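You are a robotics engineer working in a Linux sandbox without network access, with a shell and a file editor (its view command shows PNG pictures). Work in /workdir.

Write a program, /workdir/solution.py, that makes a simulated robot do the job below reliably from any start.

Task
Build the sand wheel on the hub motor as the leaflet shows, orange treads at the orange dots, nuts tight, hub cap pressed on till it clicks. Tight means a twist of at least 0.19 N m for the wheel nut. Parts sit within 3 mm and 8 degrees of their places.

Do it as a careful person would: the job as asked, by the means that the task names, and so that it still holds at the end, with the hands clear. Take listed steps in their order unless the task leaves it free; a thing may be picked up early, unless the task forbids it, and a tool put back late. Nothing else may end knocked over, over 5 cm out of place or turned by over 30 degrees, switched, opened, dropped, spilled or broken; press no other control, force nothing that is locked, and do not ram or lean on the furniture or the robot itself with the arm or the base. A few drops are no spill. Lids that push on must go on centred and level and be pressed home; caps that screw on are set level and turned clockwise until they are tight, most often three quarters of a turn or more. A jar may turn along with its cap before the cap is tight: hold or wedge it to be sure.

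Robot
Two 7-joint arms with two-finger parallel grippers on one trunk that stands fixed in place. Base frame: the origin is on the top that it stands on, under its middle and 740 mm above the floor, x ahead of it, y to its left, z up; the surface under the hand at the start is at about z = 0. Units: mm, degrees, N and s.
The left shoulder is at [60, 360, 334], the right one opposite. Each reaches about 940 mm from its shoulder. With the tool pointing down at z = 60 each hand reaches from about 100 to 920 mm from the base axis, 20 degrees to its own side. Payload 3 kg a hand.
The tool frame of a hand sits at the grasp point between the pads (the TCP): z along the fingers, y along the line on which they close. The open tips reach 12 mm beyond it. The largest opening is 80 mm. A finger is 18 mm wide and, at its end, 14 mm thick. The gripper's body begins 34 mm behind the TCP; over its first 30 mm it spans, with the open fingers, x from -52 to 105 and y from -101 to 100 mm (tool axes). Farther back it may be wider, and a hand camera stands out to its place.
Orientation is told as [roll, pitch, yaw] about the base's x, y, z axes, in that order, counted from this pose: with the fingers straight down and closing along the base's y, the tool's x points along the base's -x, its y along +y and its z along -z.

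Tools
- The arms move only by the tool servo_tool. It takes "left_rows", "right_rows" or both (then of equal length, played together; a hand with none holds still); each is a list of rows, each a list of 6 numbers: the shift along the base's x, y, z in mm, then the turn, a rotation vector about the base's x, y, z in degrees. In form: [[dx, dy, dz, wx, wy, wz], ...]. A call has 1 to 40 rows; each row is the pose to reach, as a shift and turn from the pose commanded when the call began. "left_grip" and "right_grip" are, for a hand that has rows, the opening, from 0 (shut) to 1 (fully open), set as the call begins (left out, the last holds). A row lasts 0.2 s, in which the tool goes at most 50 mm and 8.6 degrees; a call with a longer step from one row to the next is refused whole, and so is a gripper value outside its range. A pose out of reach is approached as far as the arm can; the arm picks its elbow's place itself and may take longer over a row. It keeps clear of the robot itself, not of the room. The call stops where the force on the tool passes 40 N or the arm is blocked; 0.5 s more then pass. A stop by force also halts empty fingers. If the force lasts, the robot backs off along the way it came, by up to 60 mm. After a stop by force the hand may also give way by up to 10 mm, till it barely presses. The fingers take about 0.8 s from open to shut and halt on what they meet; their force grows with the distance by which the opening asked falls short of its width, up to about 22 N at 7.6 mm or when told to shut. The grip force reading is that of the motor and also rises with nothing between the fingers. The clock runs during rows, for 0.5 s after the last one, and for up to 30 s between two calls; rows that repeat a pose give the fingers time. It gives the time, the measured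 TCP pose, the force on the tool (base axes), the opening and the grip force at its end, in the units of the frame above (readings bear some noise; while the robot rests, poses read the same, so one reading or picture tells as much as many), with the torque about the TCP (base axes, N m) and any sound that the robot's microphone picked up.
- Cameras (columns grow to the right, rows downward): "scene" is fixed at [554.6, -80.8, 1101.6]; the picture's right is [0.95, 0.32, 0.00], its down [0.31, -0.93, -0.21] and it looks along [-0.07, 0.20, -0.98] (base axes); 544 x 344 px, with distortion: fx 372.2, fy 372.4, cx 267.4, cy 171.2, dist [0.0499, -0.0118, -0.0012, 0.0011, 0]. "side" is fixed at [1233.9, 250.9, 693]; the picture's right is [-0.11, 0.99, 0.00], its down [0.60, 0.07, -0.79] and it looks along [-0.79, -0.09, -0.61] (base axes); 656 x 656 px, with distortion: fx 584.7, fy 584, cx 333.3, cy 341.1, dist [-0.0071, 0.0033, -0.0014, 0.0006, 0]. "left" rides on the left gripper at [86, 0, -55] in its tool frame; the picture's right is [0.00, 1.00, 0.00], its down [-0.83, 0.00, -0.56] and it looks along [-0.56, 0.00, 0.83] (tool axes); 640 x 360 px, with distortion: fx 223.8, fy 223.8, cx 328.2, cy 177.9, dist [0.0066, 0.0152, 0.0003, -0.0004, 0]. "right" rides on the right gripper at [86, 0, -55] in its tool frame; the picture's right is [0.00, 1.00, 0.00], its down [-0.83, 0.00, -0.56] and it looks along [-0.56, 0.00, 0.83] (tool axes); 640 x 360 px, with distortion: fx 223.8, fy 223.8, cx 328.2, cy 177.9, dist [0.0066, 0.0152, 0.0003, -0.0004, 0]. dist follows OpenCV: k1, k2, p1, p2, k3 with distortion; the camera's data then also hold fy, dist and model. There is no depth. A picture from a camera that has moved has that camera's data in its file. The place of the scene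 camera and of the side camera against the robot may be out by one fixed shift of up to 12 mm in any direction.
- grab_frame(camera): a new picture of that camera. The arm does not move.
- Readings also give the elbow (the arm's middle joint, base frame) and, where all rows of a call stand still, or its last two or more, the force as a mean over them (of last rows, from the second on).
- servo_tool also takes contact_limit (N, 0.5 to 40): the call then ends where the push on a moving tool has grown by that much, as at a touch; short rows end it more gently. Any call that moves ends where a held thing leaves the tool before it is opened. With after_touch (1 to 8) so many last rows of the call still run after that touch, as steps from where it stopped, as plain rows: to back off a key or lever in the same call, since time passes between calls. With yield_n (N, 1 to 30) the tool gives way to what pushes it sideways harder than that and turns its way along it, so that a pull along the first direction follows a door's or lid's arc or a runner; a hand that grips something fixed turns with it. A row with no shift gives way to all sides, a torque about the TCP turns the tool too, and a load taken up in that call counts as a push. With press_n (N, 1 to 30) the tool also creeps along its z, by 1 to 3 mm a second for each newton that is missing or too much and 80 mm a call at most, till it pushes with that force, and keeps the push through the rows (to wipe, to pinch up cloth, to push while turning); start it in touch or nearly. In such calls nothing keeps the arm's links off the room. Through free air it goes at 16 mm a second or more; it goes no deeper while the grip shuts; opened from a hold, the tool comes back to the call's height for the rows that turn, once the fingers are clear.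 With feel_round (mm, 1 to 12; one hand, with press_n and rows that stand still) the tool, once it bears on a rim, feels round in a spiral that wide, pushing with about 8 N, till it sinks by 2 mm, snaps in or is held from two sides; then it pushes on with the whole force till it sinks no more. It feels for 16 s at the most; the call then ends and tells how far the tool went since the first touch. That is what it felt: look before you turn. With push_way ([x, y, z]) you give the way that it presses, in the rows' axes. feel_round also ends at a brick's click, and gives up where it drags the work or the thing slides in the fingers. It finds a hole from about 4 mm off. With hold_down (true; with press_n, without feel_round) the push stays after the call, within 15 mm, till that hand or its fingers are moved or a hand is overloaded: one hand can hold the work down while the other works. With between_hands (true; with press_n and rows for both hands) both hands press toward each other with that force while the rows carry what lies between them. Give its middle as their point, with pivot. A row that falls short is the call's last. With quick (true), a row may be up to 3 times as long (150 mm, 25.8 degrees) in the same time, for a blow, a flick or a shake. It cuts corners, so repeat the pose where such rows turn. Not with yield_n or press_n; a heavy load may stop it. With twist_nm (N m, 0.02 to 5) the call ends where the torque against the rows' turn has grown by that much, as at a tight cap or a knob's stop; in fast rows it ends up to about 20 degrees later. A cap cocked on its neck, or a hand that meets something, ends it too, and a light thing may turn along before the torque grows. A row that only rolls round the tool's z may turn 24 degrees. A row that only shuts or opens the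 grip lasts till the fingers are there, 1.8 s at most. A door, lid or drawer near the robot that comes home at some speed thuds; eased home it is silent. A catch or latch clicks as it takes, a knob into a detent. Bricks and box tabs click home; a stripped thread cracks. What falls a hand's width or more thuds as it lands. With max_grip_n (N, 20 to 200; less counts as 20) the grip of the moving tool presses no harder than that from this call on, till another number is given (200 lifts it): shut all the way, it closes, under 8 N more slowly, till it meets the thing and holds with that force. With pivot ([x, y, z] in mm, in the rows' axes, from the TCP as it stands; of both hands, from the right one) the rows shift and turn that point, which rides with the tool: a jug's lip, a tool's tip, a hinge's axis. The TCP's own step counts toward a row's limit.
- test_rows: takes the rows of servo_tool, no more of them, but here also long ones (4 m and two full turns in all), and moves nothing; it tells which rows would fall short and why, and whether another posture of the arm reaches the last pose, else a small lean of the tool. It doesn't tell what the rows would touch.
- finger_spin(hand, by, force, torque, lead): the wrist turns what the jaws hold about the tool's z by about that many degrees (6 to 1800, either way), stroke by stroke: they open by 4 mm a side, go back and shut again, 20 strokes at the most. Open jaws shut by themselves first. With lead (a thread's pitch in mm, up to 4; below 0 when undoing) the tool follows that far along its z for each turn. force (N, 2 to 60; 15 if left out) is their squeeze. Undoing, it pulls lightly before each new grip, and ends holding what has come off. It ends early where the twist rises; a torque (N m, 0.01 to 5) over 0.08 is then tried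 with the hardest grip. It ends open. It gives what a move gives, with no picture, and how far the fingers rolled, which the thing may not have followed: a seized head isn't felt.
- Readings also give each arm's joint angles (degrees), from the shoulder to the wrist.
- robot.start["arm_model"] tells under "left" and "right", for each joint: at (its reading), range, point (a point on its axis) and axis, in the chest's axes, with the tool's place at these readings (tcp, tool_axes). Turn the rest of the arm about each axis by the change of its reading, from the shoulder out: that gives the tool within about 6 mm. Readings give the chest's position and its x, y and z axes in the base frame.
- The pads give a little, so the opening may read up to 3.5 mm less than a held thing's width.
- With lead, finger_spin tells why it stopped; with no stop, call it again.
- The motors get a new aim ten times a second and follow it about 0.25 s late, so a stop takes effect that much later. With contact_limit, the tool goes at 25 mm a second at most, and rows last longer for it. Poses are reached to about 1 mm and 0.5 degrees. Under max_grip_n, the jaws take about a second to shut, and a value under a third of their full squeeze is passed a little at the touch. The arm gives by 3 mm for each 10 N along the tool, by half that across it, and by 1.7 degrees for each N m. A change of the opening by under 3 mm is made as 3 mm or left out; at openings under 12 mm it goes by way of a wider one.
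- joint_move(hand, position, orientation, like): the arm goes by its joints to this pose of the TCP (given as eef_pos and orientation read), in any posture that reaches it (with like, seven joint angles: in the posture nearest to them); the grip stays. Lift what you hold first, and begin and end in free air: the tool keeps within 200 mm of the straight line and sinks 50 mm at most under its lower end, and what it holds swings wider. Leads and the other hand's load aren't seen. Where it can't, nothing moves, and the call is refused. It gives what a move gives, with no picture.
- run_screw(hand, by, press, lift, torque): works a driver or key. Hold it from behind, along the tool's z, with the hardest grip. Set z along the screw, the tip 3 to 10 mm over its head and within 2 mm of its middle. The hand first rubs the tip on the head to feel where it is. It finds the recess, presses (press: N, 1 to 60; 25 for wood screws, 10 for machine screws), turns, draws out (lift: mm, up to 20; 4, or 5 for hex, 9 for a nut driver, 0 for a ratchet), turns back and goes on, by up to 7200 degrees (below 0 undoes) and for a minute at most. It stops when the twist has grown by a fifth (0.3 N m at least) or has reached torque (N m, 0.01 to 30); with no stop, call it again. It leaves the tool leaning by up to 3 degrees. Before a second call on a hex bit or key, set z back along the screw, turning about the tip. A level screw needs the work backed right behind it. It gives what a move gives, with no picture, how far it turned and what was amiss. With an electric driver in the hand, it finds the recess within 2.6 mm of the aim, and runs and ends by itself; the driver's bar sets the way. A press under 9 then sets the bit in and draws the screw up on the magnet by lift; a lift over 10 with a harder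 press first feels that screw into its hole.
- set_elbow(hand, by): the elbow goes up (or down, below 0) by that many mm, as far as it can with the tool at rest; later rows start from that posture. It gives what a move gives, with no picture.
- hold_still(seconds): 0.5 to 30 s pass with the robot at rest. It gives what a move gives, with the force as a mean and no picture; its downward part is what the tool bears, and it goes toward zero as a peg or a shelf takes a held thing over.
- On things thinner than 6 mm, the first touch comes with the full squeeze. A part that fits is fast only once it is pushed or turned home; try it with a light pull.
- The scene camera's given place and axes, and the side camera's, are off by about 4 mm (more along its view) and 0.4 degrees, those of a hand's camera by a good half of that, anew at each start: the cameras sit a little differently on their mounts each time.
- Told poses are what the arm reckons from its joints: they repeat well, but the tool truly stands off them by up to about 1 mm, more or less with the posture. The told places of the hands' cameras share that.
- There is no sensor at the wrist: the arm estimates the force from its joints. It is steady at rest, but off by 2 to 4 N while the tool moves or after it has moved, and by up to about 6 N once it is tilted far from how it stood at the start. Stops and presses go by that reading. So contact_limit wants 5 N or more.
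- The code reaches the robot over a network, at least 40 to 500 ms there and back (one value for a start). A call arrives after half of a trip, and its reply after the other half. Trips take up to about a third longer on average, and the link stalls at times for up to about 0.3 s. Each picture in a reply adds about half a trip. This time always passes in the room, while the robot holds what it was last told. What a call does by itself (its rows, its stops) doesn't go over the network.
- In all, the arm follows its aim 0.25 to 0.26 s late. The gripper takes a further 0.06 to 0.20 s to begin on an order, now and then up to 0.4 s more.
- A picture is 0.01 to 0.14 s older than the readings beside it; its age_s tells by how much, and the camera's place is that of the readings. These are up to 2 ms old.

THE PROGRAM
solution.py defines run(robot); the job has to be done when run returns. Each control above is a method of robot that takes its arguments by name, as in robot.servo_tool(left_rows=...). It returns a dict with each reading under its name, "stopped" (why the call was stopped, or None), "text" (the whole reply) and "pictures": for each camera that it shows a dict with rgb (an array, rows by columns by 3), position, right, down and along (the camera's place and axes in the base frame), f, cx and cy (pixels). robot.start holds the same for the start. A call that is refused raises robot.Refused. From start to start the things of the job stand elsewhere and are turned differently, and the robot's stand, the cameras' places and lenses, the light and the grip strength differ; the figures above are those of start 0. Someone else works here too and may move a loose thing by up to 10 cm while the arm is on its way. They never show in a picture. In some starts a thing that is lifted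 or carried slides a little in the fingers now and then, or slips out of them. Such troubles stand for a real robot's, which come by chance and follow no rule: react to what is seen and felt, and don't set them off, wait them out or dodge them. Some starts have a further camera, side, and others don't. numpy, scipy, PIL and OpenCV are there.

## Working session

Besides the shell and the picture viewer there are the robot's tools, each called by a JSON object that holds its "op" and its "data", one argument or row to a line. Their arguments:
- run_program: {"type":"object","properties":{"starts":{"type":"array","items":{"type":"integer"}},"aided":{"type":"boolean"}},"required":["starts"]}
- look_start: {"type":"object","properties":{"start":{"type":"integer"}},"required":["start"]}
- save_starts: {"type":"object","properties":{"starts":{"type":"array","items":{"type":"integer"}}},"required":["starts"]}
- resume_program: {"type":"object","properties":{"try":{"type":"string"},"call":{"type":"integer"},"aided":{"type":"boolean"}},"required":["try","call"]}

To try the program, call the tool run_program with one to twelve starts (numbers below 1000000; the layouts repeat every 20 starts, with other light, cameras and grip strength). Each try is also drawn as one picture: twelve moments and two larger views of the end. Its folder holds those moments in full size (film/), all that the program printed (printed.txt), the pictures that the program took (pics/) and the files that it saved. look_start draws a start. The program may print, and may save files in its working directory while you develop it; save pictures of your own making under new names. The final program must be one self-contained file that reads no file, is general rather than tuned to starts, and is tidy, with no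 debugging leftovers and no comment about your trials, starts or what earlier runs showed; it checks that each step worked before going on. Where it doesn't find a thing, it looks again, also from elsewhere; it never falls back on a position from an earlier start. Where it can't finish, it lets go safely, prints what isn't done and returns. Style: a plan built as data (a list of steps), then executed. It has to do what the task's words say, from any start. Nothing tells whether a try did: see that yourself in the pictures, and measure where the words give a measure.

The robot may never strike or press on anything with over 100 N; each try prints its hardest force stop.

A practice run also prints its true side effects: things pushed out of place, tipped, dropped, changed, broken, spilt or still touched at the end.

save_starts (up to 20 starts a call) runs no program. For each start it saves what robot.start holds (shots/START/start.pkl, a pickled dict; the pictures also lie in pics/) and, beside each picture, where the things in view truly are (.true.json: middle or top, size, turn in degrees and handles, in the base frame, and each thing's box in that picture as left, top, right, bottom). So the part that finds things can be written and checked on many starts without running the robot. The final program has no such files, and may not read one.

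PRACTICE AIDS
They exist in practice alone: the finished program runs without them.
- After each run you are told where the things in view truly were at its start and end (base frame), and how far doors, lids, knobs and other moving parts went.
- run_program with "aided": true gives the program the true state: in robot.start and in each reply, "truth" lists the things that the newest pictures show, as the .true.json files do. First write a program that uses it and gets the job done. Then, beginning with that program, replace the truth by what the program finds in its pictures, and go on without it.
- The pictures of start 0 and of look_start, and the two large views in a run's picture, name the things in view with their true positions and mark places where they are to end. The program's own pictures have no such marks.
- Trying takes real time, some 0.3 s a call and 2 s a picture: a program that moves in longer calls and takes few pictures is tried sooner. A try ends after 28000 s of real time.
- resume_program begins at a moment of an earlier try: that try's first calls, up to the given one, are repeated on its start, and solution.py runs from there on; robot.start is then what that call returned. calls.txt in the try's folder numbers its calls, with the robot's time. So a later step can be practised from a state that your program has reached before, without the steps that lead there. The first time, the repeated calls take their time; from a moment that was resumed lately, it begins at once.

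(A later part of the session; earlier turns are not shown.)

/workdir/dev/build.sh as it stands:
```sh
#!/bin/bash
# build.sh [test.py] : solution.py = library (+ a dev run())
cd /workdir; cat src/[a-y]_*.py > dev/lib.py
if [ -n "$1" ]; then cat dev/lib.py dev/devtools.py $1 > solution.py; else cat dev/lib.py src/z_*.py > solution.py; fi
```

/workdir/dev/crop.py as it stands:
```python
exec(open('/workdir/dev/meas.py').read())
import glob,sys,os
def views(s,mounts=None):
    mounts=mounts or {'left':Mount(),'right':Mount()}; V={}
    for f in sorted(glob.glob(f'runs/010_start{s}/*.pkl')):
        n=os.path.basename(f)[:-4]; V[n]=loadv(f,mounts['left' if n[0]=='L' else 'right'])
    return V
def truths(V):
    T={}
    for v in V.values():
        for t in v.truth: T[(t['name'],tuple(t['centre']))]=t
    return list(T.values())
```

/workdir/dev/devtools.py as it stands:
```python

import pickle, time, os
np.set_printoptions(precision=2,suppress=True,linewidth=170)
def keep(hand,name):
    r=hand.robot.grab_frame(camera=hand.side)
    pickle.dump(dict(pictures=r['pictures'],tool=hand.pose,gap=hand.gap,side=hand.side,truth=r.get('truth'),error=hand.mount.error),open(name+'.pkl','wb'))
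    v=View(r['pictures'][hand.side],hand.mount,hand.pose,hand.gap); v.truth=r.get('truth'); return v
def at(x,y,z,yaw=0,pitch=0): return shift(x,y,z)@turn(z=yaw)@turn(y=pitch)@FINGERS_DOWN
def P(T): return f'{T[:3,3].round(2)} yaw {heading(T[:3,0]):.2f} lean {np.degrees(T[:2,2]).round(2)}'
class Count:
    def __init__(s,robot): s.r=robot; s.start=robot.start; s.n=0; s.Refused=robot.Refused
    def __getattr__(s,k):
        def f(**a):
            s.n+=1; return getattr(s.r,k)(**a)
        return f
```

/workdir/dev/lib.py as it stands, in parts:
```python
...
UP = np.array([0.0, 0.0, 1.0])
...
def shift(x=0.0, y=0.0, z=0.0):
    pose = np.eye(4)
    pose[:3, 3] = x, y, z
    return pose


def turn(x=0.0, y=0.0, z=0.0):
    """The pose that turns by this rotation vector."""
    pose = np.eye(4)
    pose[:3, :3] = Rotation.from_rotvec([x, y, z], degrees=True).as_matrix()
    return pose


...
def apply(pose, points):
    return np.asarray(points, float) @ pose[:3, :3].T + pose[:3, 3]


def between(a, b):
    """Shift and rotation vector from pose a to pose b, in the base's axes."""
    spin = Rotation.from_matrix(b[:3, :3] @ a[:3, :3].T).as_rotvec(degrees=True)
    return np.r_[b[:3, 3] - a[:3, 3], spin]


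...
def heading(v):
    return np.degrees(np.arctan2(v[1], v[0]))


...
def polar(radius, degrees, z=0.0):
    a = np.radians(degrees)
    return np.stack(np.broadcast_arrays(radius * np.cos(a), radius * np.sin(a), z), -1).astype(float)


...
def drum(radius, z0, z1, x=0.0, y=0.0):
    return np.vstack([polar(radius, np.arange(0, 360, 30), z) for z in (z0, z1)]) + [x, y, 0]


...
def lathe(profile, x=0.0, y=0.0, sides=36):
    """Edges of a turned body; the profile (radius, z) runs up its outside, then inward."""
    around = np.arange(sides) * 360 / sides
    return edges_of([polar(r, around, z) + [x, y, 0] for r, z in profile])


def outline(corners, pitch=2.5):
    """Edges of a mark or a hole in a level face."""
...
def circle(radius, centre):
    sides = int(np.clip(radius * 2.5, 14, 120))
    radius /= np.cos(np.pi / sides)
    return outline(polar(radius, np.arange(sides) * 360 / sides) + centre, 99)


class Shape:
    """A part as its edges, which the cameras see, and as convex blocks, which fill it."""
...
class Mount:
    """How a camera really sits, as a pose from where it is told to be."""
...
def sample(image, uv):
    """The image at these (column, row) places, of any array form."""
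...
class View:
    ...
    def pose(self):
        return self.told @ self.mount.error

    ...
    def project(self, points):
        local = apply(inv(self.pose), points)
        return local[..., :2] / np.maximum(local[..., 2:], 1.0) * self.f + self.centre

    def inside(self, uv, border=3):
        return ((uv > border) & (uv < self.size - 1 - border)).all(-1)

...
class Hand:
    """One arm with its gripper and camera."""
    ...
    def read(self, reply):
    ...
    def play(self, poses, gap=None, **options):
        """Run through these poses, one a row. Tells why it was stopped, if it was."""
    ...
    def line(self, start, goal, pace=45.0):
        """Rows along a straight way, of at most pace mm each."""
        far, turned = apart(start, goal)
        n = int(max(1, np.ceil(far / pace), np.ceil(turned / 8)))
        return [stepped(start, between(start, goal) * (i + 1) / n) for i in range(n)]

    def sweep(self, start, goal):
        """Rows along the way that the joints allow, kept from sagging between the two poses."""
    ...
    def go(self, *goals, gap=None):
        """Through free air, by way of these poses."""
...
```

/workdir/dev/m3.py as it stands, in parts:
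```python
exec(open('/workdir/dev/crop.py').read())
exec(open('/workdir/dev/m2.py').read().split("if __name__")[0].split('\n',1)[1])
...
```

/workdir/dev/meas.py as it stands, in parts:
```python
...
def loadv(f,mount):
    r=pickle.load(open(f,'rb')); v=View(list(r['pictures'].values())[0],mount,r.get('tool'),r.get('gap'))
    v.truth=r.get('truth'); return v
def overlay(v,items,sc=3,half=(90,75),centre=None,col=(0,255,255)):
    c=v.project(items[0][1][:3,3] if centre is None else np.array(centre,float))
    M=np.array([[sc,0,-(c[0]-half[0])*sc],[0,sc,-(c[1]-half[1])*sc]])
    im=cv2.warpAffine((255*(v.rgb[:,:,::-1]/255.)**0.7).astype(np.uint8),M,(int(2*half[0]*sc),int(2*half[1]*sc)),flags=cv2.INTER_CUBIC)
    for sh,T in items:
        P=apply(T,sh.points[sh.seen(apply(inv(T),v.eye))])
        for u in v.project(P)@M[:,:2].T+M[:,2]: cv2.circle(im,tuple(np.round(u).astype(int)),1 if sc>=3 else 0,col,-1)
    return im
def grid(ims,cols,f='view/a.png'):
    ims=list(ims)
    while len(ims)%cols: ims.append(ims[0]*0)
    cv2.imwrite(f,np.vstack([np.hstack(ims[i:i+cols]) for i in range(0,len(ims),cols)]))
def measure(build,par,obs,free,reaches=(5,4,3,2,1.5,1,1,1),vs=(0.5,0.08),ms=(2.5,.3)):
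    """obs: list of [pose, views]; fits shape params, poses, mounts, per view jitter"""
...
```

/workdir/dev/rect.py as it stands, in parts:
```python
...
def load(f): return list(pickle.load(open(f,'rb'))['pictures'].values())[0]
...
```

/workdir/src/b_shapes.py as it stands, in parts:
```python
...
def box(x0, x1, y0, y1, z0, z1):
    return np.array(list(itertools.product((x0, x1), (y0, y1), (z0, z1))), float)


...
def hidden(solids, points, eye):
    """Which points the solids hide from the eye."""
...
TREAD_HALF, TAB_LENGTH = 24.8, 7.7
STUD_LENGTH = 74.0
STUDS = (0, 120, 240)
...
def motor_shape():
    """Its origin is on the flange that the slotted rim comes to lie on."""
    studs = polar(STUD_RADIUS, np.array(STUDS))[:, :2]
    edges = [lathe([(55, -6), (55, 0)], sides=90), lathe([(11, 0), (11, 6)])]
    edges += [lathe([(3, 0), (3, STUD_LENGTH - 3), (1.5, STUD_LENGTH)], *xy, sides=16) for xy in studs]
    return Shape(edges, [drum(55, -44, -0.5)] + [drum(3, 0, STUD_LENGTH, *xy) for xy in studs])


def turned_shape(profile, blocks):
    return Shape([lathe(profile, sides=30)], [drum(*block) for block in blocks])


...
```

{"op": "resume_program", "data": {
  "try": "runs/015_start0",
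  "call": 208,
  "aided": true
}}

```text
start 0: the program ran to its end; ended at 745 s after 11 calls; force stops 0; side effects: none; picture: runs/016_start0/film.png
truly, at the start (base frame, mm): slotted rim middle [712.0, -38.0, 25.0], turned -160.0 degrees; orange tread middle [687.0, 90.0, 41.0], turned 90.0 degrees; black tread middle [770.0, 90.0, 41.0], turned 90.0 degrees; black tread middle [604.0, 89.0, 41.0], turned 90.0 degrees; orange tread middle [528.0, 149.0, 40.0], turned -65.0 degrees; black tread middle [806.0, 165.0, 40.0], turned -171.0 degrees; black tread middle [668.0, 245.0, 29.0], turned 127.0 degrees; orange tread middle [213.0, 89.0, 41.0], turned 90.0 degrees; black tread middle [296.0, 89.0, 41.0], turned 90.0 degrees; black tread middle [130.0, 89.0, 41.0], turned 90.0 degrees; outer rim middle [188.0, -38.0, 23.0], turned 165.0 degrees; wheel nut middle [308.0, 241.0, 12.0], turned 136.0 degrees; wheel nut middle [257.0, 186.0, 23.0], turned -176.0 degrees; wheel nut middle [164.0, 154.0, 23.0], turned -145.0 degrees; hub cap middle [80.0, 209.0, 12.0], turned 163.0 degrees; hub motor middle [450.0, 10.0, 71.0], turned -180.0 degrees
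truly, at the end (base frame, mm): slotted rim middle [450.0, 10.0, 71.0], turned 179.0 degrees; orange tread middle [451.0, 84.0, 86.0], turned 88.0 degrees; black tread middle [377.0, 24.0, 86.0], turned 169.0 degrees; black tread middle [403.0, 68.0, 86.0], turned 129.0 degrees; orange tread middle [514.0, -28.0, 86.0], turned -31.0 degrees; black tread middle [475.0, -60.0, 86.0], turned -71.0 degrees; black tread middle [523.0, 22.0, 86.0], turned 9.0 degrees; orange tread middle [385.0, -26.0, 86.0], turned -151.0 degrees; black tread middle [424.0, -60.0, 86.0], turned -111.0 degrees; black tread middle [499.0, 66.0, 86.0], turned 50.0 degrees; outer rim middle [451.0, 10.0, 121.0], turned 180.0 degrees; wheel nut middle [450.0, 54.0, 133.0], turned 29.0 degrees; wheel nut middle [412.0, -12.0, 133.0], turned 142.0 degrees; wheel nut middle [164.0, 154.0, 23.0], turned -145.0 degrees; hub cap middle [80.0, 209.0, 12.0], turned 163.0 degrees; hub motor middle [450.0, 10.0, 71.0], turned 180.0 degrees
    ['t: 690.9', 'fingers rolled: 259.0', 'strokes: 5', 'stopped: the twist at the wrist rose to the torque asked for'] [412.5 -10.8 145.7] [ 0.3 -0.3  0.6] 38.6
    ['t: 725.4', 'fingers rolled: 163.0', 'strokes: 5', 'stopped: the twist at the wrist rose to the torque asked for'] [411.8 -11.9 145. ] [-0.1 -0.6  0.1] 38.6
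calls 213
    ['t: 731.9', "left joints allow a turn about the tool's z of: [120.0, -180.0]"] [450.4  54.2 146.8] [-3.4  0.2  0.6] 24.6
    ['t: 742.1', 'left hand out of reach, approached as far as the arm can: row 32 (row 32: joint 3, 7 at its end (1 is at the shoulder); short by 1.0 mm and 4.0 degrees)', "left joints allow a turn about the tool's z of: [0.0, -360.0]", 'stopped in row 32 (left hand): the torque grew by the amount asked; the commanded pose is now the measured one'] [450.7  54.  146.4] [-0.1 -0.3  1.5] 24.4
[0.04, 0.06, 0.04]
calls 219
[[-164.0, 164.0], [-99.0, 99.0], [-164.0, 164.0], [6.0, 174.0], [-164.0, 164.0], [-33.0, 179.0], [-209.0, 119.0]]
-180 [-15, 0, -2, -1, 1] [53, 55, 59, 58, 55]
-150 [-15, -1, -1, 1, 6] [53, 51, 53, 53, 53]
-120 [-15, -2, -1, 3, 9] [53, 41, 45, 38, 29]
-90 [-15, -10, -1, 4, 11] [26, 17, 9, -6, -20]
-60 [-15, -3, -1, 4, 11] [-3, 12, 47, 44, 35]
-30 [-15, -2, -1, 2, 8] [1, 38, 53, 54, 54]
0 [-15, -1, -2, 0, 4] [31, 55, 60, 58, 54]
30 [-15, 0, -3, -3, 0] [53, 60, 56, 52, 46]
60 [-15, 0, -6, -7, -5] [53, 59, 52, 46, 38]
90 [-15, -40, -60, -13, -11] [53, 59, 51, 44, 34]
120 [-15, -51, -8, -10, -8] [53, 59, 53, 46, 39]
150 [-15, 0, -5, -5, -3] [53, 59, 57, 52, 47]
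```

```bash
cd /workdir && cat > dev/t8.py <<'E'
def run(robot):
    st=pickle.load(open('/workdir/dev/state0.pkl','rb')); robot.start={**st['start'],**robot.start}
    robot=Count(robot)
    L,R=Hand(robot,'left'),Hand(robot,'right'); L.mount.error=st['L']; R.mount.error=st['R']
    top=shift(450.9,10,119.65)@turn(z=90); H=L
    up=lambda X,z=210:shift(z=z-X[2,3])@X
    T=at(411.8,-11.7,147,-30)
    H.go(up(T),shift(z=20)@T,gap=38); H.play(H.line(H.aim,T,5)+[T],contact_limit=8)
    H.play([H.aim]*4,gap=0)
    for k in range(12):
        H.play([H.aim@turn(z=2 if k<5 else 6)]*4 if k else [H.aim]*4); v=keep(H,'t')
        print(k,round(heading(H.pose[:3,0]),1),H.reply['left_moment'],H.gap,[t['yaw'] for t in v.truth if t['name']=='wheel nut' and t['centre'][2]>100],H.reply['stopped'])
    print([t for t in v.truth if t['name']=='wheel nut'][0])
    H.play([H.aim]*4,gap=38);H.go(up(H.aim),at(430,380,330))
    R.go(at(300,0,330,60),at(200,100,200,60))
    def test(H,T):
        rows=H.sweep(H.aim,T@shift(z=-70))[-38:]+[T@shift(z=-35),T]
        r=robot.test_rows(**{H.side+'_rows':[between(H.aim,x).tolist() for x in rows]})['text']
        return '.' if 'every row' in r else 'J' if 'at its end' in r else 's' if 'itself' in r or 'own' in r else r[:200]
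    for c in((73,232),(33,172)):
        print('R',c)
        for p in(-25,0,20,35,50): print('%4d'%p,' '.join(test(R,at(*c,19,yaw,p)) for yaw in range(-180,180,30)))
    R.go(at(300,0,330,60),at(430,-300,380,30)); L.go(at(330,200,220,-120))
    for c in((73,232),(33,172)):
        print('L',c)
        for p in(35,45,55): print('%4d'%p,' '.join(test(L,at(*c,19,yaw,p)) for yaw in range(-180,0,15)))
    print('calls',robot.n+219)
E
dev/build.sh dev/t8.py
```

```text
(no output)
```

{"op": "resume_program", "data": {
  "try": "runs/016_start0",
  "call": 219,
  "aided": true
}}

```text
start 0: the program ran to its end; ended at 825 s after 224 calls; force stops 0; side effects: none; picture: runs/017_start0/film.png
truly, at the start (base frame, mm): slotted rim middle [712.0, -38.0, 25.0], turned -160.0 degrees; orange tread middle [687.0, 90.0, 41.0], turned 90.0 degrees; black tread middle [770.0, 90.0, 41.0], turned 90.0 degrees; black tread middle [604.0, 89.0, 41.0], turned 90.0 degrees; orange tread middle [528.0, 149.0, 40.0], turned -65.0 degrees; black tread middle [806.0, 165.0, 40.0], turned -171.0 degrees; black tread middle [668.0, 245.0, 29.0], turned 127.0 degrees; orange tread middle [213.0, 89.0, 41.0], turned 90.0 degrees; black tread middle [296.0, 89.0, 41.0], turned 90.0 degrees; black tread middle [130.0, 89.0, 41.0], turned 90.0 degrees; outer rim middle [188.0, -38.0, 23.0], turned 165.0 degrees; wheel nut middle [308.0, 241.0, 12.0], turned 136.0 degrees; wheel nut middle [257.0, 186.0, 23.0], turned -176.0 degrees; wheel nut middle [164.0, 154.0, 23.0], turned -145.0 degrees; hub cap middle [80.0, 209.0, 12.0], turned 163.0 degrees; hub motor middle [450.0, 10.0, 71.0], turned -180.0 degrees
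truly, at the end (base frame, mm): slotted rim middle [450.0, 10.0, 71.0], turned 179.0 degrees; orange tread middle [451.0, 84.0, 86.0], turned 88.0 degrees; black tread middle [377.0, 24.0, 86.0], turned 169.0 degrees; black tread middle [403.0, 68.0, 86.0], turned 129.0 degrees; orange tread middle [514.0, -28.0, 86.0], turned -31.0 degrees; black tread middle [475.0, -60.0, 86.0], turned -71.0 degrees; black tread middle [523.0, 22.0, 86.0], turned 9.0 degrees; orange tread middle [385.0, -26.0, 86.0], turned -151.0 degrees; black tread middle [424.0, -60.0, 86.0], turned -111.0 degrees; black tread middle [499.0, 66.0, 86.0], turned 50.0 degrees; outer rim middle [451.0, 10.0, 121.0], turned 180.0 degrees; wheel nut middle [450.0, 54.0, 133.0], turned 29.0 degrees; wheel nut middle [412.0, -12.0, 133.0], turned 141.0 degrees; wheel nut middle [164.0, 154.0, 23.0], turned -145.0 degrees; hub cap middle [80.0, 209.0, 12.0], turned 163.0 degrees; hub motor middle [450.0, 10.0, 71.0], turned 180.0 degrees
uld fall short: row 8, 9, 10, 11 (row 8: the arm would meet the robot's body; short by 9.0 mm and 2.0 degrees; another posture of the arm reaches the last pose) left hand would fall short: row 11, 12, 13 (row 11: the arm would meet the robot's body; short by 3.0 mm and 1.0 degrees; another posture of the arm reaches the last pose) . . left hand would fall short: row 17 (row 17: the arm would meet the robot's body; short by 16.0 mm and 0.0 degrees; no clear posture reaches the last pose from here; it does with the tool turned by [10
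  55 left hand would fall short: row 7, 8, 9, 10, 11, 12, 13, 14, 15 (row 7: the arm would meet the robot's body; short by 11.0 mm and 3.0 degrees; no clear posture reaches the last pose from here; it does left hand would fall short: row 7, 8, 9, 10, 11, 12, 13, 14 (row 7: the arm would meet the robot's body; short by 6.0 mm and 1.0 degrees; another posture of the arm reaches the last pose) left hand would fall short: row 8, 9, 10, 11, 12, 13 (row 8: the arm would meet the robot's body; short by 35.0 mm and 8.0 degrees; no clear posture reaches the last pose from here; it does with the t left hand would fall short: row 8, 9, 10, 11, 12, 13 (row 8: the arm would meet the robot's body; short by 26.0 mm and 6.0 degrees; no clear posture reaches the last pose from here; it does with the t left hand would fall short: row 8, 9, 10, 11, 12 (row 8: the arm would meet the robot's body; short by 15.0 mm and 3.0 degrees; no clear posture reaches the last pose from here; it does with the tool  left hand would fall short: row 8, 9, 10, 11, 12 (row 8: the arm would meet the robot's body; short by 6.0 mm and 1.0 degrees; no clear posture reaches the last pose from here; it does with the tool t left hand would fall short: row 8, 9, 10, 11, 12 (row 8: the arm would meet the robot's body; short by 11.0 mm and 3.0 degrees; no clear posture reaches the last pose from here; it does with the tool  left hand would fall short: row 9, 10, 11, 12 (row 9: the arm would meet the robot's body; short by 11.0 mm and 3.0 degrees; another posture of the arm reaches the last pose) left hand would fall short: row 11, 12, 13 (row 11: the arm would meet the robot's body; short by 21.0 mm and 6.0 degrees; another posture of the arm reaches the last pose) . . left hand would fall short: row 18 (row 18: the arm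 would meet the robot's body; short by 6.0 mm and 0.0 degrees; no clear posture reaches the last pose from here; it does with the tool turned by [4.0
calls 443
```

```bash
cd /workdir && python3 - <<'E'
import re
for l in open('runs/017_start0/printed.txt'):
    def f(m):
        t=m.group(0); rows=re.search(r'short: row ([\d, ]+)',t).group(1).strip().split(', ')
        k=re.search(r'\(row \d+: ([^;]*);',t); sh=re.search(r'short by ([\d.]+)',t)
        return ('B' if 'body' in k.group(1) else 'O' if 'other' in k.group(1) else 'X')+sh.group(1).split('.')[0]+('p' if 'another posture' in t else '')+' '
    print(re.sub(r'(left|right) hand would fall short.*?(?=(left|right) hand would| \. | J |$)',f,l.rstrip())[:200])
E
grep -o "(row [0-9]*: [^;]*;" runs/017_start0/printed.txt | sed 's/row [0-9]*//' | sort | uniq -c
```

```text
0 149.9 [0.12, 0.07, 0.14] 24.4 [29.0, 142.0] None
1 148.0 [-0.1, 0.23, 0.06] 24.4 [29.0, 142.0] None
2 146.0 [0.32, -0.07, 0.02] 24.4 [29.0, 142.0] None
3 143.9 [0.02, -0.03, 0.14] 24.4 [29.0, 142.0] None
4 142.1 [0.2, -0.22, 0.19] 24.4 [29.0, 142.0] None
5 136.3 [0.24, -0.21, 0.25] 24.1 [29.0, 142.0] None
6 130.1 [0.27, -0.06, 0.14] 24.6 [29.0, 141.0] None
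7 124.2 [0.3, -0.14, 0.1] 24.4 [29.0, 141.0] None
8 118.2 [0.05, -0.02, 0.07] 24.6 [29.0, 141.0] None
9 112.2 [-0.01, -0.18, 0.06] 24.4 [29.0, 141.0] None
10 106.3 [-0.05, 0.06, 0.09] 24.4 [29.0, 141.0] None
11 100.1 [0.11, -0.1, 0.04] 24.4 [29.0, 141.0] None
{'name': 'wheel nut', 'centre': [450.0, 54.0, 133.0], 'size': [25.0, 25.0, 24.0], 'yaw': 29.0, 'tilt': 0, 'foot_top_z': [121.0, 145.0]}
R (73, 232)
 -25 B7 B5 B12 O7 O9 O7 O27 B17 B7 B7 B17 B32 
   0 B4 O6 O9 O11 O10 O7 O16 O6 O15 O31 O15 B5 
  20 O7 O11 O3 O6 O5 B10 B3 O6 O8 O30 O10 O7 
  35 O10 O10 B3 B4 B12 B36 B19 B6 O11 O8 O25 O5 
  50 O14 B6 B11 B4p  . B15 B8 B23 O20 O4 O24 O17 
R (33, 172)
 -25 B5 B9 B12 O9 O6 O7 B6 B33p B8 B5  . .
   0 B11 B7 B9 B8 B2 B19 B5 B22  . . . B7 
  20 B19 B6 B3p B2 B6p  . B19 O23 O39 O26 O4 O17 
  35 B17 B13 B15 B2  . . B14 B4 O47 O34 O21 O23 
  50 O4 B6p B5 B9 B9p  . B6 B14 O39 O36 O28 O17 
L (73, 232)
  35 B42 B22 B32 B35 B29 B16  J J B23 B6 B18 B10 
  45 B14 B8 B32 B4 B24 B4 B12 B13 B16 B14 B22 B23 
  55 B29 B33 B4 B28 B15 B18  . . . . B10 B7 
L (33, 172)
  35 B11 B5 B43p B36p B22 B8  . . . . . B9 
  45 B13 B11 B4p B36p B22 B10 B12 B9p B3p  . . B16 
  55 B11 B6p B35 B26 B15 B6 B11 B11p B21p  . . B6 
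calls 443
     52 (: the arm would meet the other arm;
    115 (: the arm would meet the robot's body;
```

```bash
cd /workdir
python3 - <<'E'
exec(open('/workdir/dev/crop.py').read())
for f in ['015_start0/nspin00','015_start0/nspin01','015_start0/nspin02','015_start0/nspin10','015_start0/nspin11','015_start0/nspin12','016_start0/nspin0','016_start0/nspin1']:
    r=pickle.load(open(f'runs/{f}.pkl','rb')); print(f,[(t['yaw'],t['foot_top_z']) for t in r['truth'] if t['name']=='wheel nut' and t['centre'][2]>100])
st=pickle.load(open('dev/state0.pkl','rb')); m=Mount(); m.error=st['R']; ml=Mount(); ml.error=st['L']
def rect(v,z,x0,x1,y0,y1,s):
    X,Y=np.meshgrid(np.arange(x0,x1,1/s),np.arange(y1,y0,-1/s)); im=sample(v.rgb,v.project(np.stack([X,Y,0*X+z],-1)))[:,:,::-1].copy()
    for x in range(x0,x1,20): cv2.line(im,(int((x-x0)*s),0),(int((x-x0)*s),8),(0,255,255)); cv2.putText(im,str(x),(int((x-x0)*s)-10,20),0,.35,(0,255,255))
    for y in range(y0,y1,20): cv2.line(im,(0,int((y1-y)*s)),(8,int((y1-y)*s)),(0,255,255)); cv2.putText(im,str(y),(10,int((y1-y)*s)+4),0,.35,(0,255,255))
    return im
a=loadv('runs/014_start0/on8.pkl',m); b=loadv('runs/015_start0/nhov1.pkl',ml); c=loadv('runs/015_start0/npre1.pkl',ml); d=loadv('runs/014_start0/pre7.pkl',ml)
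print([(v.eye) for v in(a,b,c,d)])
grid([rect(v,23,x,x+260,60,220,2.5) for v,x in((a,560),(d,560),(b,80),(c,80))],2)
E
```

```text
015_start0/nspin00 [(135.0, [125.0, 149.0])]
015_start0/nspin01 [(133.0, [123.0, 147.0])]
015_start0/nspin02 [(132.0, [121.0, 145.0])]
015_start0/nspin10 [(132.0, [121.0, 145.0]), (83.0, [126.0, 150.0])]
015_start0/nspin11 [(132.0, [121.0, 145.0]), (84.0, [124.0, 148.0])]
015_start0/nspin12 [(132.0, [121.0, 145.0]), (85.0, [122.0, 146.0])]
016_start0/nspin0 [(132.0, [121.0, 145.0]), (153.0, [121.0, 145.0])]
016_start0/nspin1 [(132.0, [121.0, 145.0]), (142.0, [121.0, 145.0])]
[array([431.3 , 121.4 , 212.49]), array([455.64,  61.52, 220.38]), array([299.94, 259.52, 138.48]), array([598.12, 194.83, 155.48])]
```

View /workdir/view/a.png

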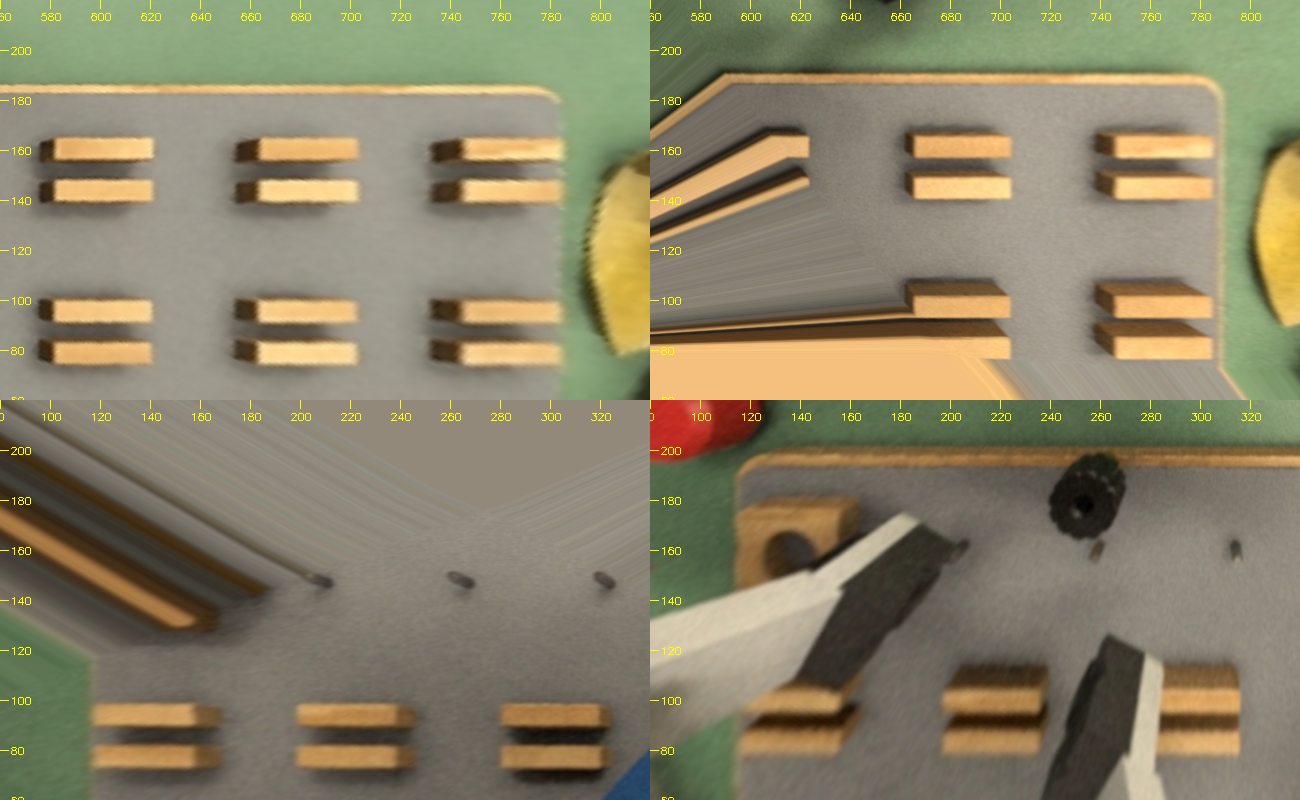

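```bash
cd /workdir
python3 - <<'E'
exec(open('/workdir/dev/crop.py').read())
st=pickle.load(open('dev/state0.pkl','rb')); m=Mount(); m.error=st['R']
vs=[loadv(f'runs/012_start0/{n}.pkl',m) for n in('Rm0','Rm1','Rm2')]
def motor(fr=55,ft=6,sr=44,s=3,top=74,pr=11,pz=6,pl=65,pt=-38,hr=4.5,hp=53):
    e=[lathe([(fr,-ft),(fr,0)],sides=90),lathe([(pr,0),(pr,pz)])]
    for a in(0,90,180,270):
        e+=[outline(apply(turn(z=a),[[pl,-55,pt],[pl,55,pt]]))[:44],circle(4.5,apply(turn(z=a),[hp,hp,pt]))]
    for a in(0,120,240): e+=[lathe([(s,0),(s,top-3),(1.5,top)],*polar(sr,a)[:2],sides=16)]
    return Shape(e,[drum(fr,-44,-.5)])
import inspect
p={k:float(v.default) for k,v in inspect.signature(motor).parameters.items()}
obs=[[shift(450,10.9,57)@turn(z=90),vs]]
p=measure(motor,p,obs,[k for k in p if k not in('hr','sr')],(5,4,3,2,1.5,1,1),ms=(.5,.1)); print(obs[0][0][:3])
grid([overlay(v,[(motor(**p),obs[0][0])],3,(100,100)) for v in vs],2)
E
```

```text
median res 0.2 {'fr': 54.52, 'ft': 0.71, 'sr': 44.0, 's': 2.88, 'top': 74.57, 'pr': 10.56, 'pz': 6.73, 'pl': 64.41, 'pt': -35.19, 'hr': 4.5, 'hp': 52.04}
mounts [[ 0.06  0.24  0.1  -0.07 -0.05 -0.04]] 
jitter rms [0.08 0.1  0.08 0.01 0.02 0.  ]
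[[  0.    -1.     0.   449.33]
 [  1.     0.    -0.    10.44]
 [  0.     0.     1.    56.74]]
```

View /workdir/view/a.png

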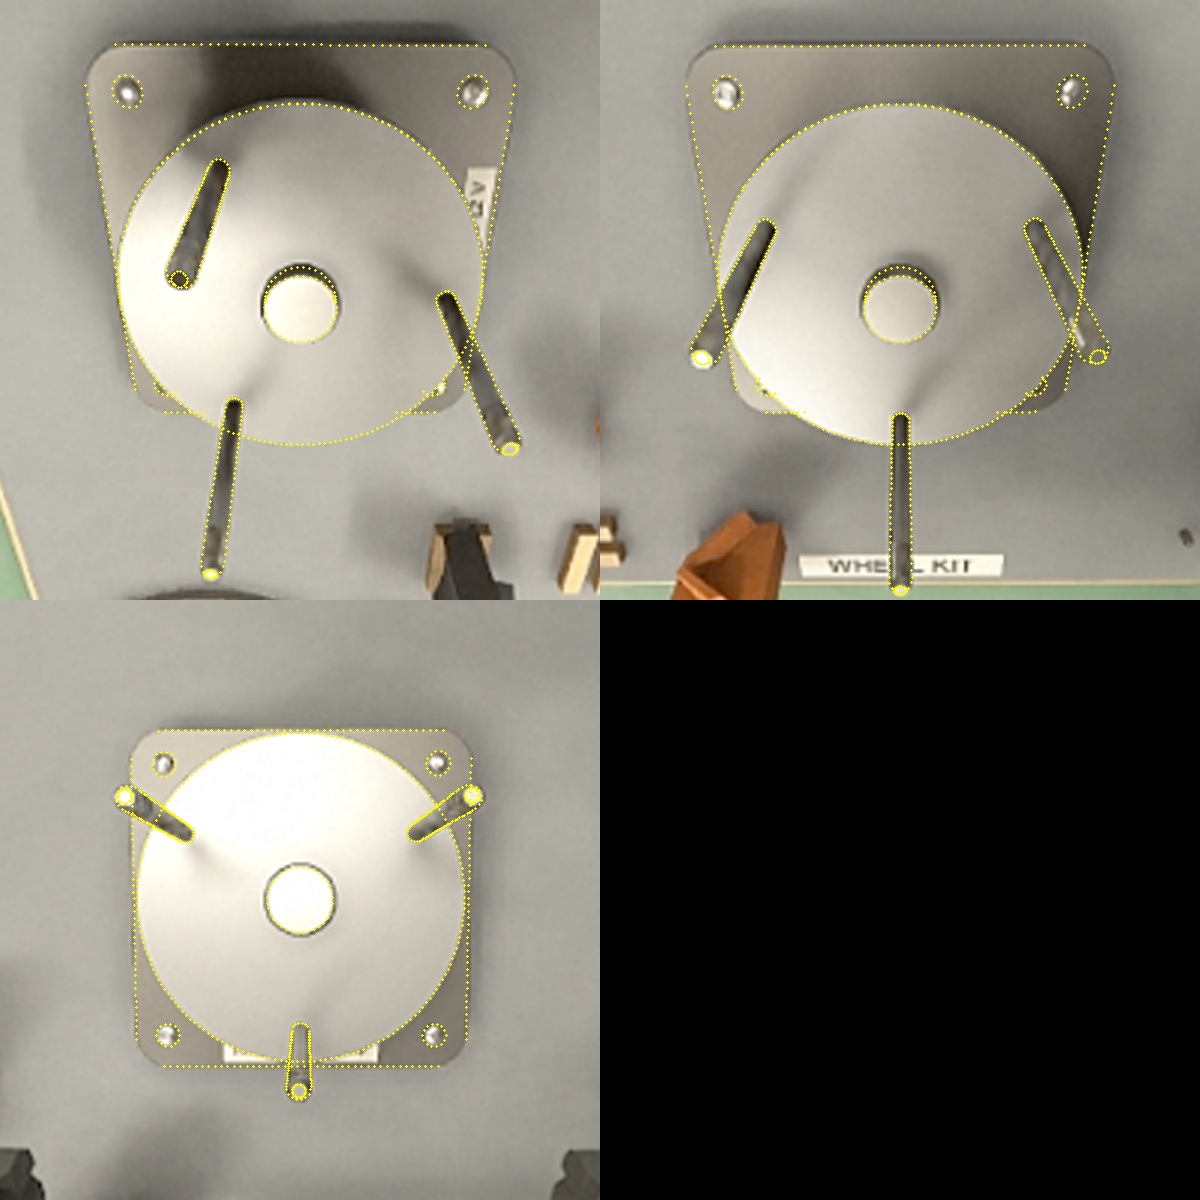

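```bash
cd /workdir && python3 - <<'E'
s=open('src/b_shapes.py').read()
a=s.index('    edges = [lathe([(55, -6)'); b=s.index('def turned_shape')
s=s[:a]+'''    side = outline([[64.4, -52, -35.2], [64.4, 52, -35.2]])[:42]
    edges = [circle(54.5, np.zeros(3)), circle(10.6, 6.7 * UP)]
    edges += [side @ turn(z=a)[:3, :3] for a in range(0, 360, 90)]
    edges += [lathe([(2.9, 0), (2.9, STUD_LENGTH - 3), (1.5, STUD_LENGTH)], *xy, sides=16) for xy in studs]
    return Shape(edges, [drum(55, -44, -0.5), box(-65, 65, -65, 65, -46, -35.7)]
                 + [drum(3, 0, STUD_LENGTH, *xy) for xy in studs])


'''+s[b:]
s=s.replace('STUD_LENGTH = 74.0','STUD_LENGTH = 74.5')
open('src/b_shapes.py','w').write(s)
E
dev/build.sh dev/t8.py; python3 - <<'E'
exec(open('/workdir/dev/crop.py').read())
import matplotlib; matplotlib.use('Agg'); import matplotlib.pyplot as plt
D={}
rng=np.random.default_rng(0)
for s in (1,2,3,5,8,9,11,13,14,15,16,19):
    V=views(s); T=truths(V); dx=[t for t in T if t['name']=='hub motor'][0]['centre'][0]-450
    B=np.c_[rng.uniform(100,800,600)+dx,rng.uniform(-120,185,600),[11]*600]; G=np.c_[rng.uniform(0,850,300)+dx,rng.uniform(200,320,300),[0]*300]
    casts={}
    for n,v in V.items():
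        def col(P):
            uv=v.project(P); k=v.inside(uv)&~hidden(v.screens,P,v.eye); return sample(v.soft,uv[k]).reshape(-1,3)
        ref=np.median(col(B),0); casts.setdefault(n[0],[]).append(ref)
        D.setdefault('board',[]).append(col(B)[:40]/ref); D.setdefault('table',[]).append(col(G)[:40]/ref)
        for t in T:
            if t['name'] in('orange tread','black tread','hub cap','wheel nut'):
                D.setdefault(t['name'],[]).append(col(np.array(t['centre'])+rng.normal(0,2.5,(6,3)))/ref)
        D.setdefault('wood',[]).append(col(np.array([[x+dx+k,y,20] for x in(604,687,770) for y in(144,160) for k in(-10,10)]))/ref)
    print(s,{k:(np.round(np.median(c/np.mean(c,1,keepdims=True),0),2),int(np.min(np.mean(c,1))),int(np.max(np.mean(c,1)))) for k,c in casts.items()})
f,ax=plt.subplots(1,2,figsize=(14,7))
for k,c in zip(D,('grey','green','orange','k','r','b','brown')):
    X=np.vstack(D[k])+.01; c={'orange tread':'orange','black tread':'k','hub cap':'r','wheel nut':'b','wood':'m'}.get(k,c)
    ax[0].plot(np.log(X[:,0]/X[:,1]),np.log(X[:,1]/X[:,2]),'.',ms=1.5,c=c); ax[1].plot(np.log(X[:,0]/X[:,1]),X.max(1),'.',ms=1.5,c=c)
ax[0].grid();ax[1].grid();plt.tight_layout();plt.savefig('view/a.png',dpi=90)
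E
```

```text
Traceback (most recent call last):
  File "<stdin>", line 2, in <module>
ModuleNotFoundError: No module named 'matplotlib'
```

View /workdir/view/a.png

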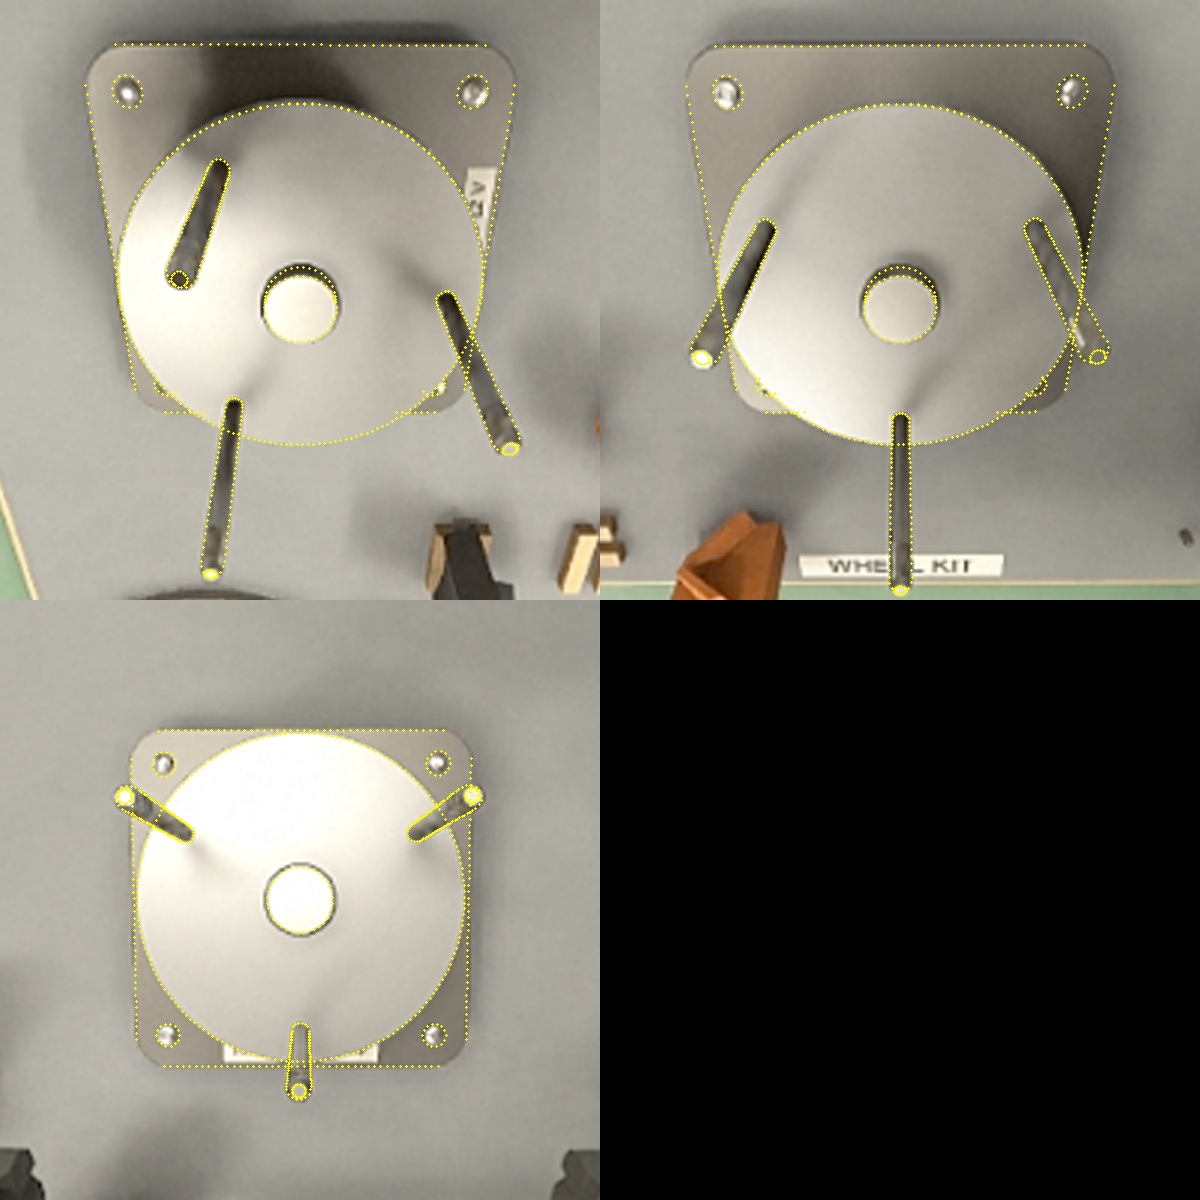

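```bash
cd /workdir && python3 - <<'E'
exec(open('/workdir/dev/crop.py').read())
D={}
rng=np.random.default_rng(0)
for s in (1,2,3,5,8,9,11,13,14,15,16,19):
    V=views(s); T=truths(V); dx=[t for t in T if t['name']=='hub motor'][0]['centre'][0]-450
    B=np.c_[rng.uniform(100,800,600)+dx,rng.uniform(-120,185,600),[11]*600]; G=np.c_[rng.uniform(0,850,300)+dx,rng.uniform(200,320,300),[0]*300]
    casts={}
    for n,v in V.items():
        def col(P):
            uv=v.project(P); k=v.inside(uv)&~hidden(v.screens,P,v.eye); return sample(v.soft,uv[k]).reshape(-1,3)
        ref=np.median(col(B),0); casts.setdefault(n[0],[]).append(ref)
        D.setdefault('board',[]).append(col(B)[:40]/ref); D.setdefault('table',[]).append(col(G)[:40]/ref)
        for t in T:
            if t['name'] in('orange tread','black tread','hub cap','wheel nut'):
                D.setdefault(t['name'],[]).append(col(np.array(t['centre'])+rng.normal(0,2.5,(6,3)))/ref)
        D.setdefault('wood',[]).append(col(np.array([[x+dx+k,y,20] for x in(604,687,770) for y in(144,160) for k in(-10,10)]))/ref)
    print(s,{k:(np.round(np.median(c/np.mean(c,1,keepdims=True),0),2).tolist(),int(np.min(np.mean(c,1))),int(np.max(np.mean(c,1)))) for k,c in casts.items()})
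ims=[np.full((700,700,3),255,np.uint8) for _ in range(2)]
C={'board':(150,150,150),'table':(0,200,0),'orange tread':(0,140,255),'black tread':(0,0,0),'hub cap':(0,0,255),'wheel nut':(255,0,0),'wood':(255,0,255)}
px=lambda a,b:(int((a+.5)*280),int(699-(b+.5)*280))
for im in ims:
    for g in np.arange(-.5,2.1,.25):
        cv2.line(im,px(g,-.5),px(g,2),(220,220,220)); cv2.line(im,px(-.5,g),px(2,g),(220,220,220)); cv2.putText(im,str(g),px(g,-.48),0,.4,(0,0,0)); cv2.putText(im,str(g),px(-.5,g),0,.4,(0,0,0))
for k in D:
    for r,g,b in np.vstack(D[k])+.02:
        cv2.circle(ims[0],px(np.log(r/g),np.log(g/b)),0,C[k]); cv2.circle(ims[1],px(np.log(r/g),max(r,g,b)),0,C[k])
grid(ims,2)
E
```

```text
1 {'L': ([1.0199999809265137, 0.9800000190734863, 1.0], 85, 130), 'R': ([1.0199999809265137, 1.0099999904632568, 0.9599999785423279], 101, 125)}
2 {'L': ([1.090000033378601, 1.0, 0.9100000262260437], 65, 114), 'R': ([1.0800000429153442, 1.0099999904632568, 0.9100000262260437], 85, 119)}
3 {'L': ([1.0700000524520874, 1.0, 0.9399999976158142], 64, 110), 'R': ([1.059999942779541, 0.9900000095367432, 0.949999988079071], 93, 123)}
5 {'L': ([1.0199999809265137, 1.0199999809265137, 0.9700000286102295], 79, 132), 'R': ([1.059999942779541, 1.0099999904632568, 0.9300000071525574], 107, 129)}
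8 {'L': ([1.0700000524520874, 1.0, 0.9300000071525574], 90, 131), 'R': ([1.0700000524520874, 1.0, 0.9300000071525574], 109, 149)}
9 {'L': ([1.0700000524520874, 1.0099999904632568, 0.9399999976158142], 75, 122), 'R': ([1.0800000429153442, 1.0199999809265137, 0.8999999761581421], 108, 128)}
11 {'L': ([1.0, 1.0199999809265137, 0.9900000095367432], 82, 132), 'R': ([1.0399999618530273, 1.0099999904632568, 0.9399999976158142], 73, 98)}
13 {'L': ([1.0299999713897705, 1.0099999904632568, 0.9599999785423279], 74, 115), 'R': ([1.0199999809265137, 1.0299999713897705, 0.949999988079071], 83, 110)}
14 {'L': ([1.0800000429153442, 1.0, 0.9399999976158142], 92, 128), 'R': ([1.1200000047683716, 0.9800000190734863, 0.8899999856948853], 91, 129)}
15 {'L': ([1.090000033378601, 1.0099999904632568, 0.9100000262260437], 92, 143), 'R': ([1.1100000143051147, 1.0099999904632568, 0.8700000047683716], 96, 127)}
16 {'L': ([1.0099999904632568, 1.0099999904632568, 0.9800000190734863], 95, 135), 'R': ([1.0800000429153442, 1.0099999904632568, 0.9200000166893005], 91, 126)}
19 {'L': ([1.0099999904632568, 1.0099999904632568, 0.9800000190734863], 82, 126), 'R': ([1.0499999523162842, 1.0099999904632568, 0.9399999976158142], 89, 127)}
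```

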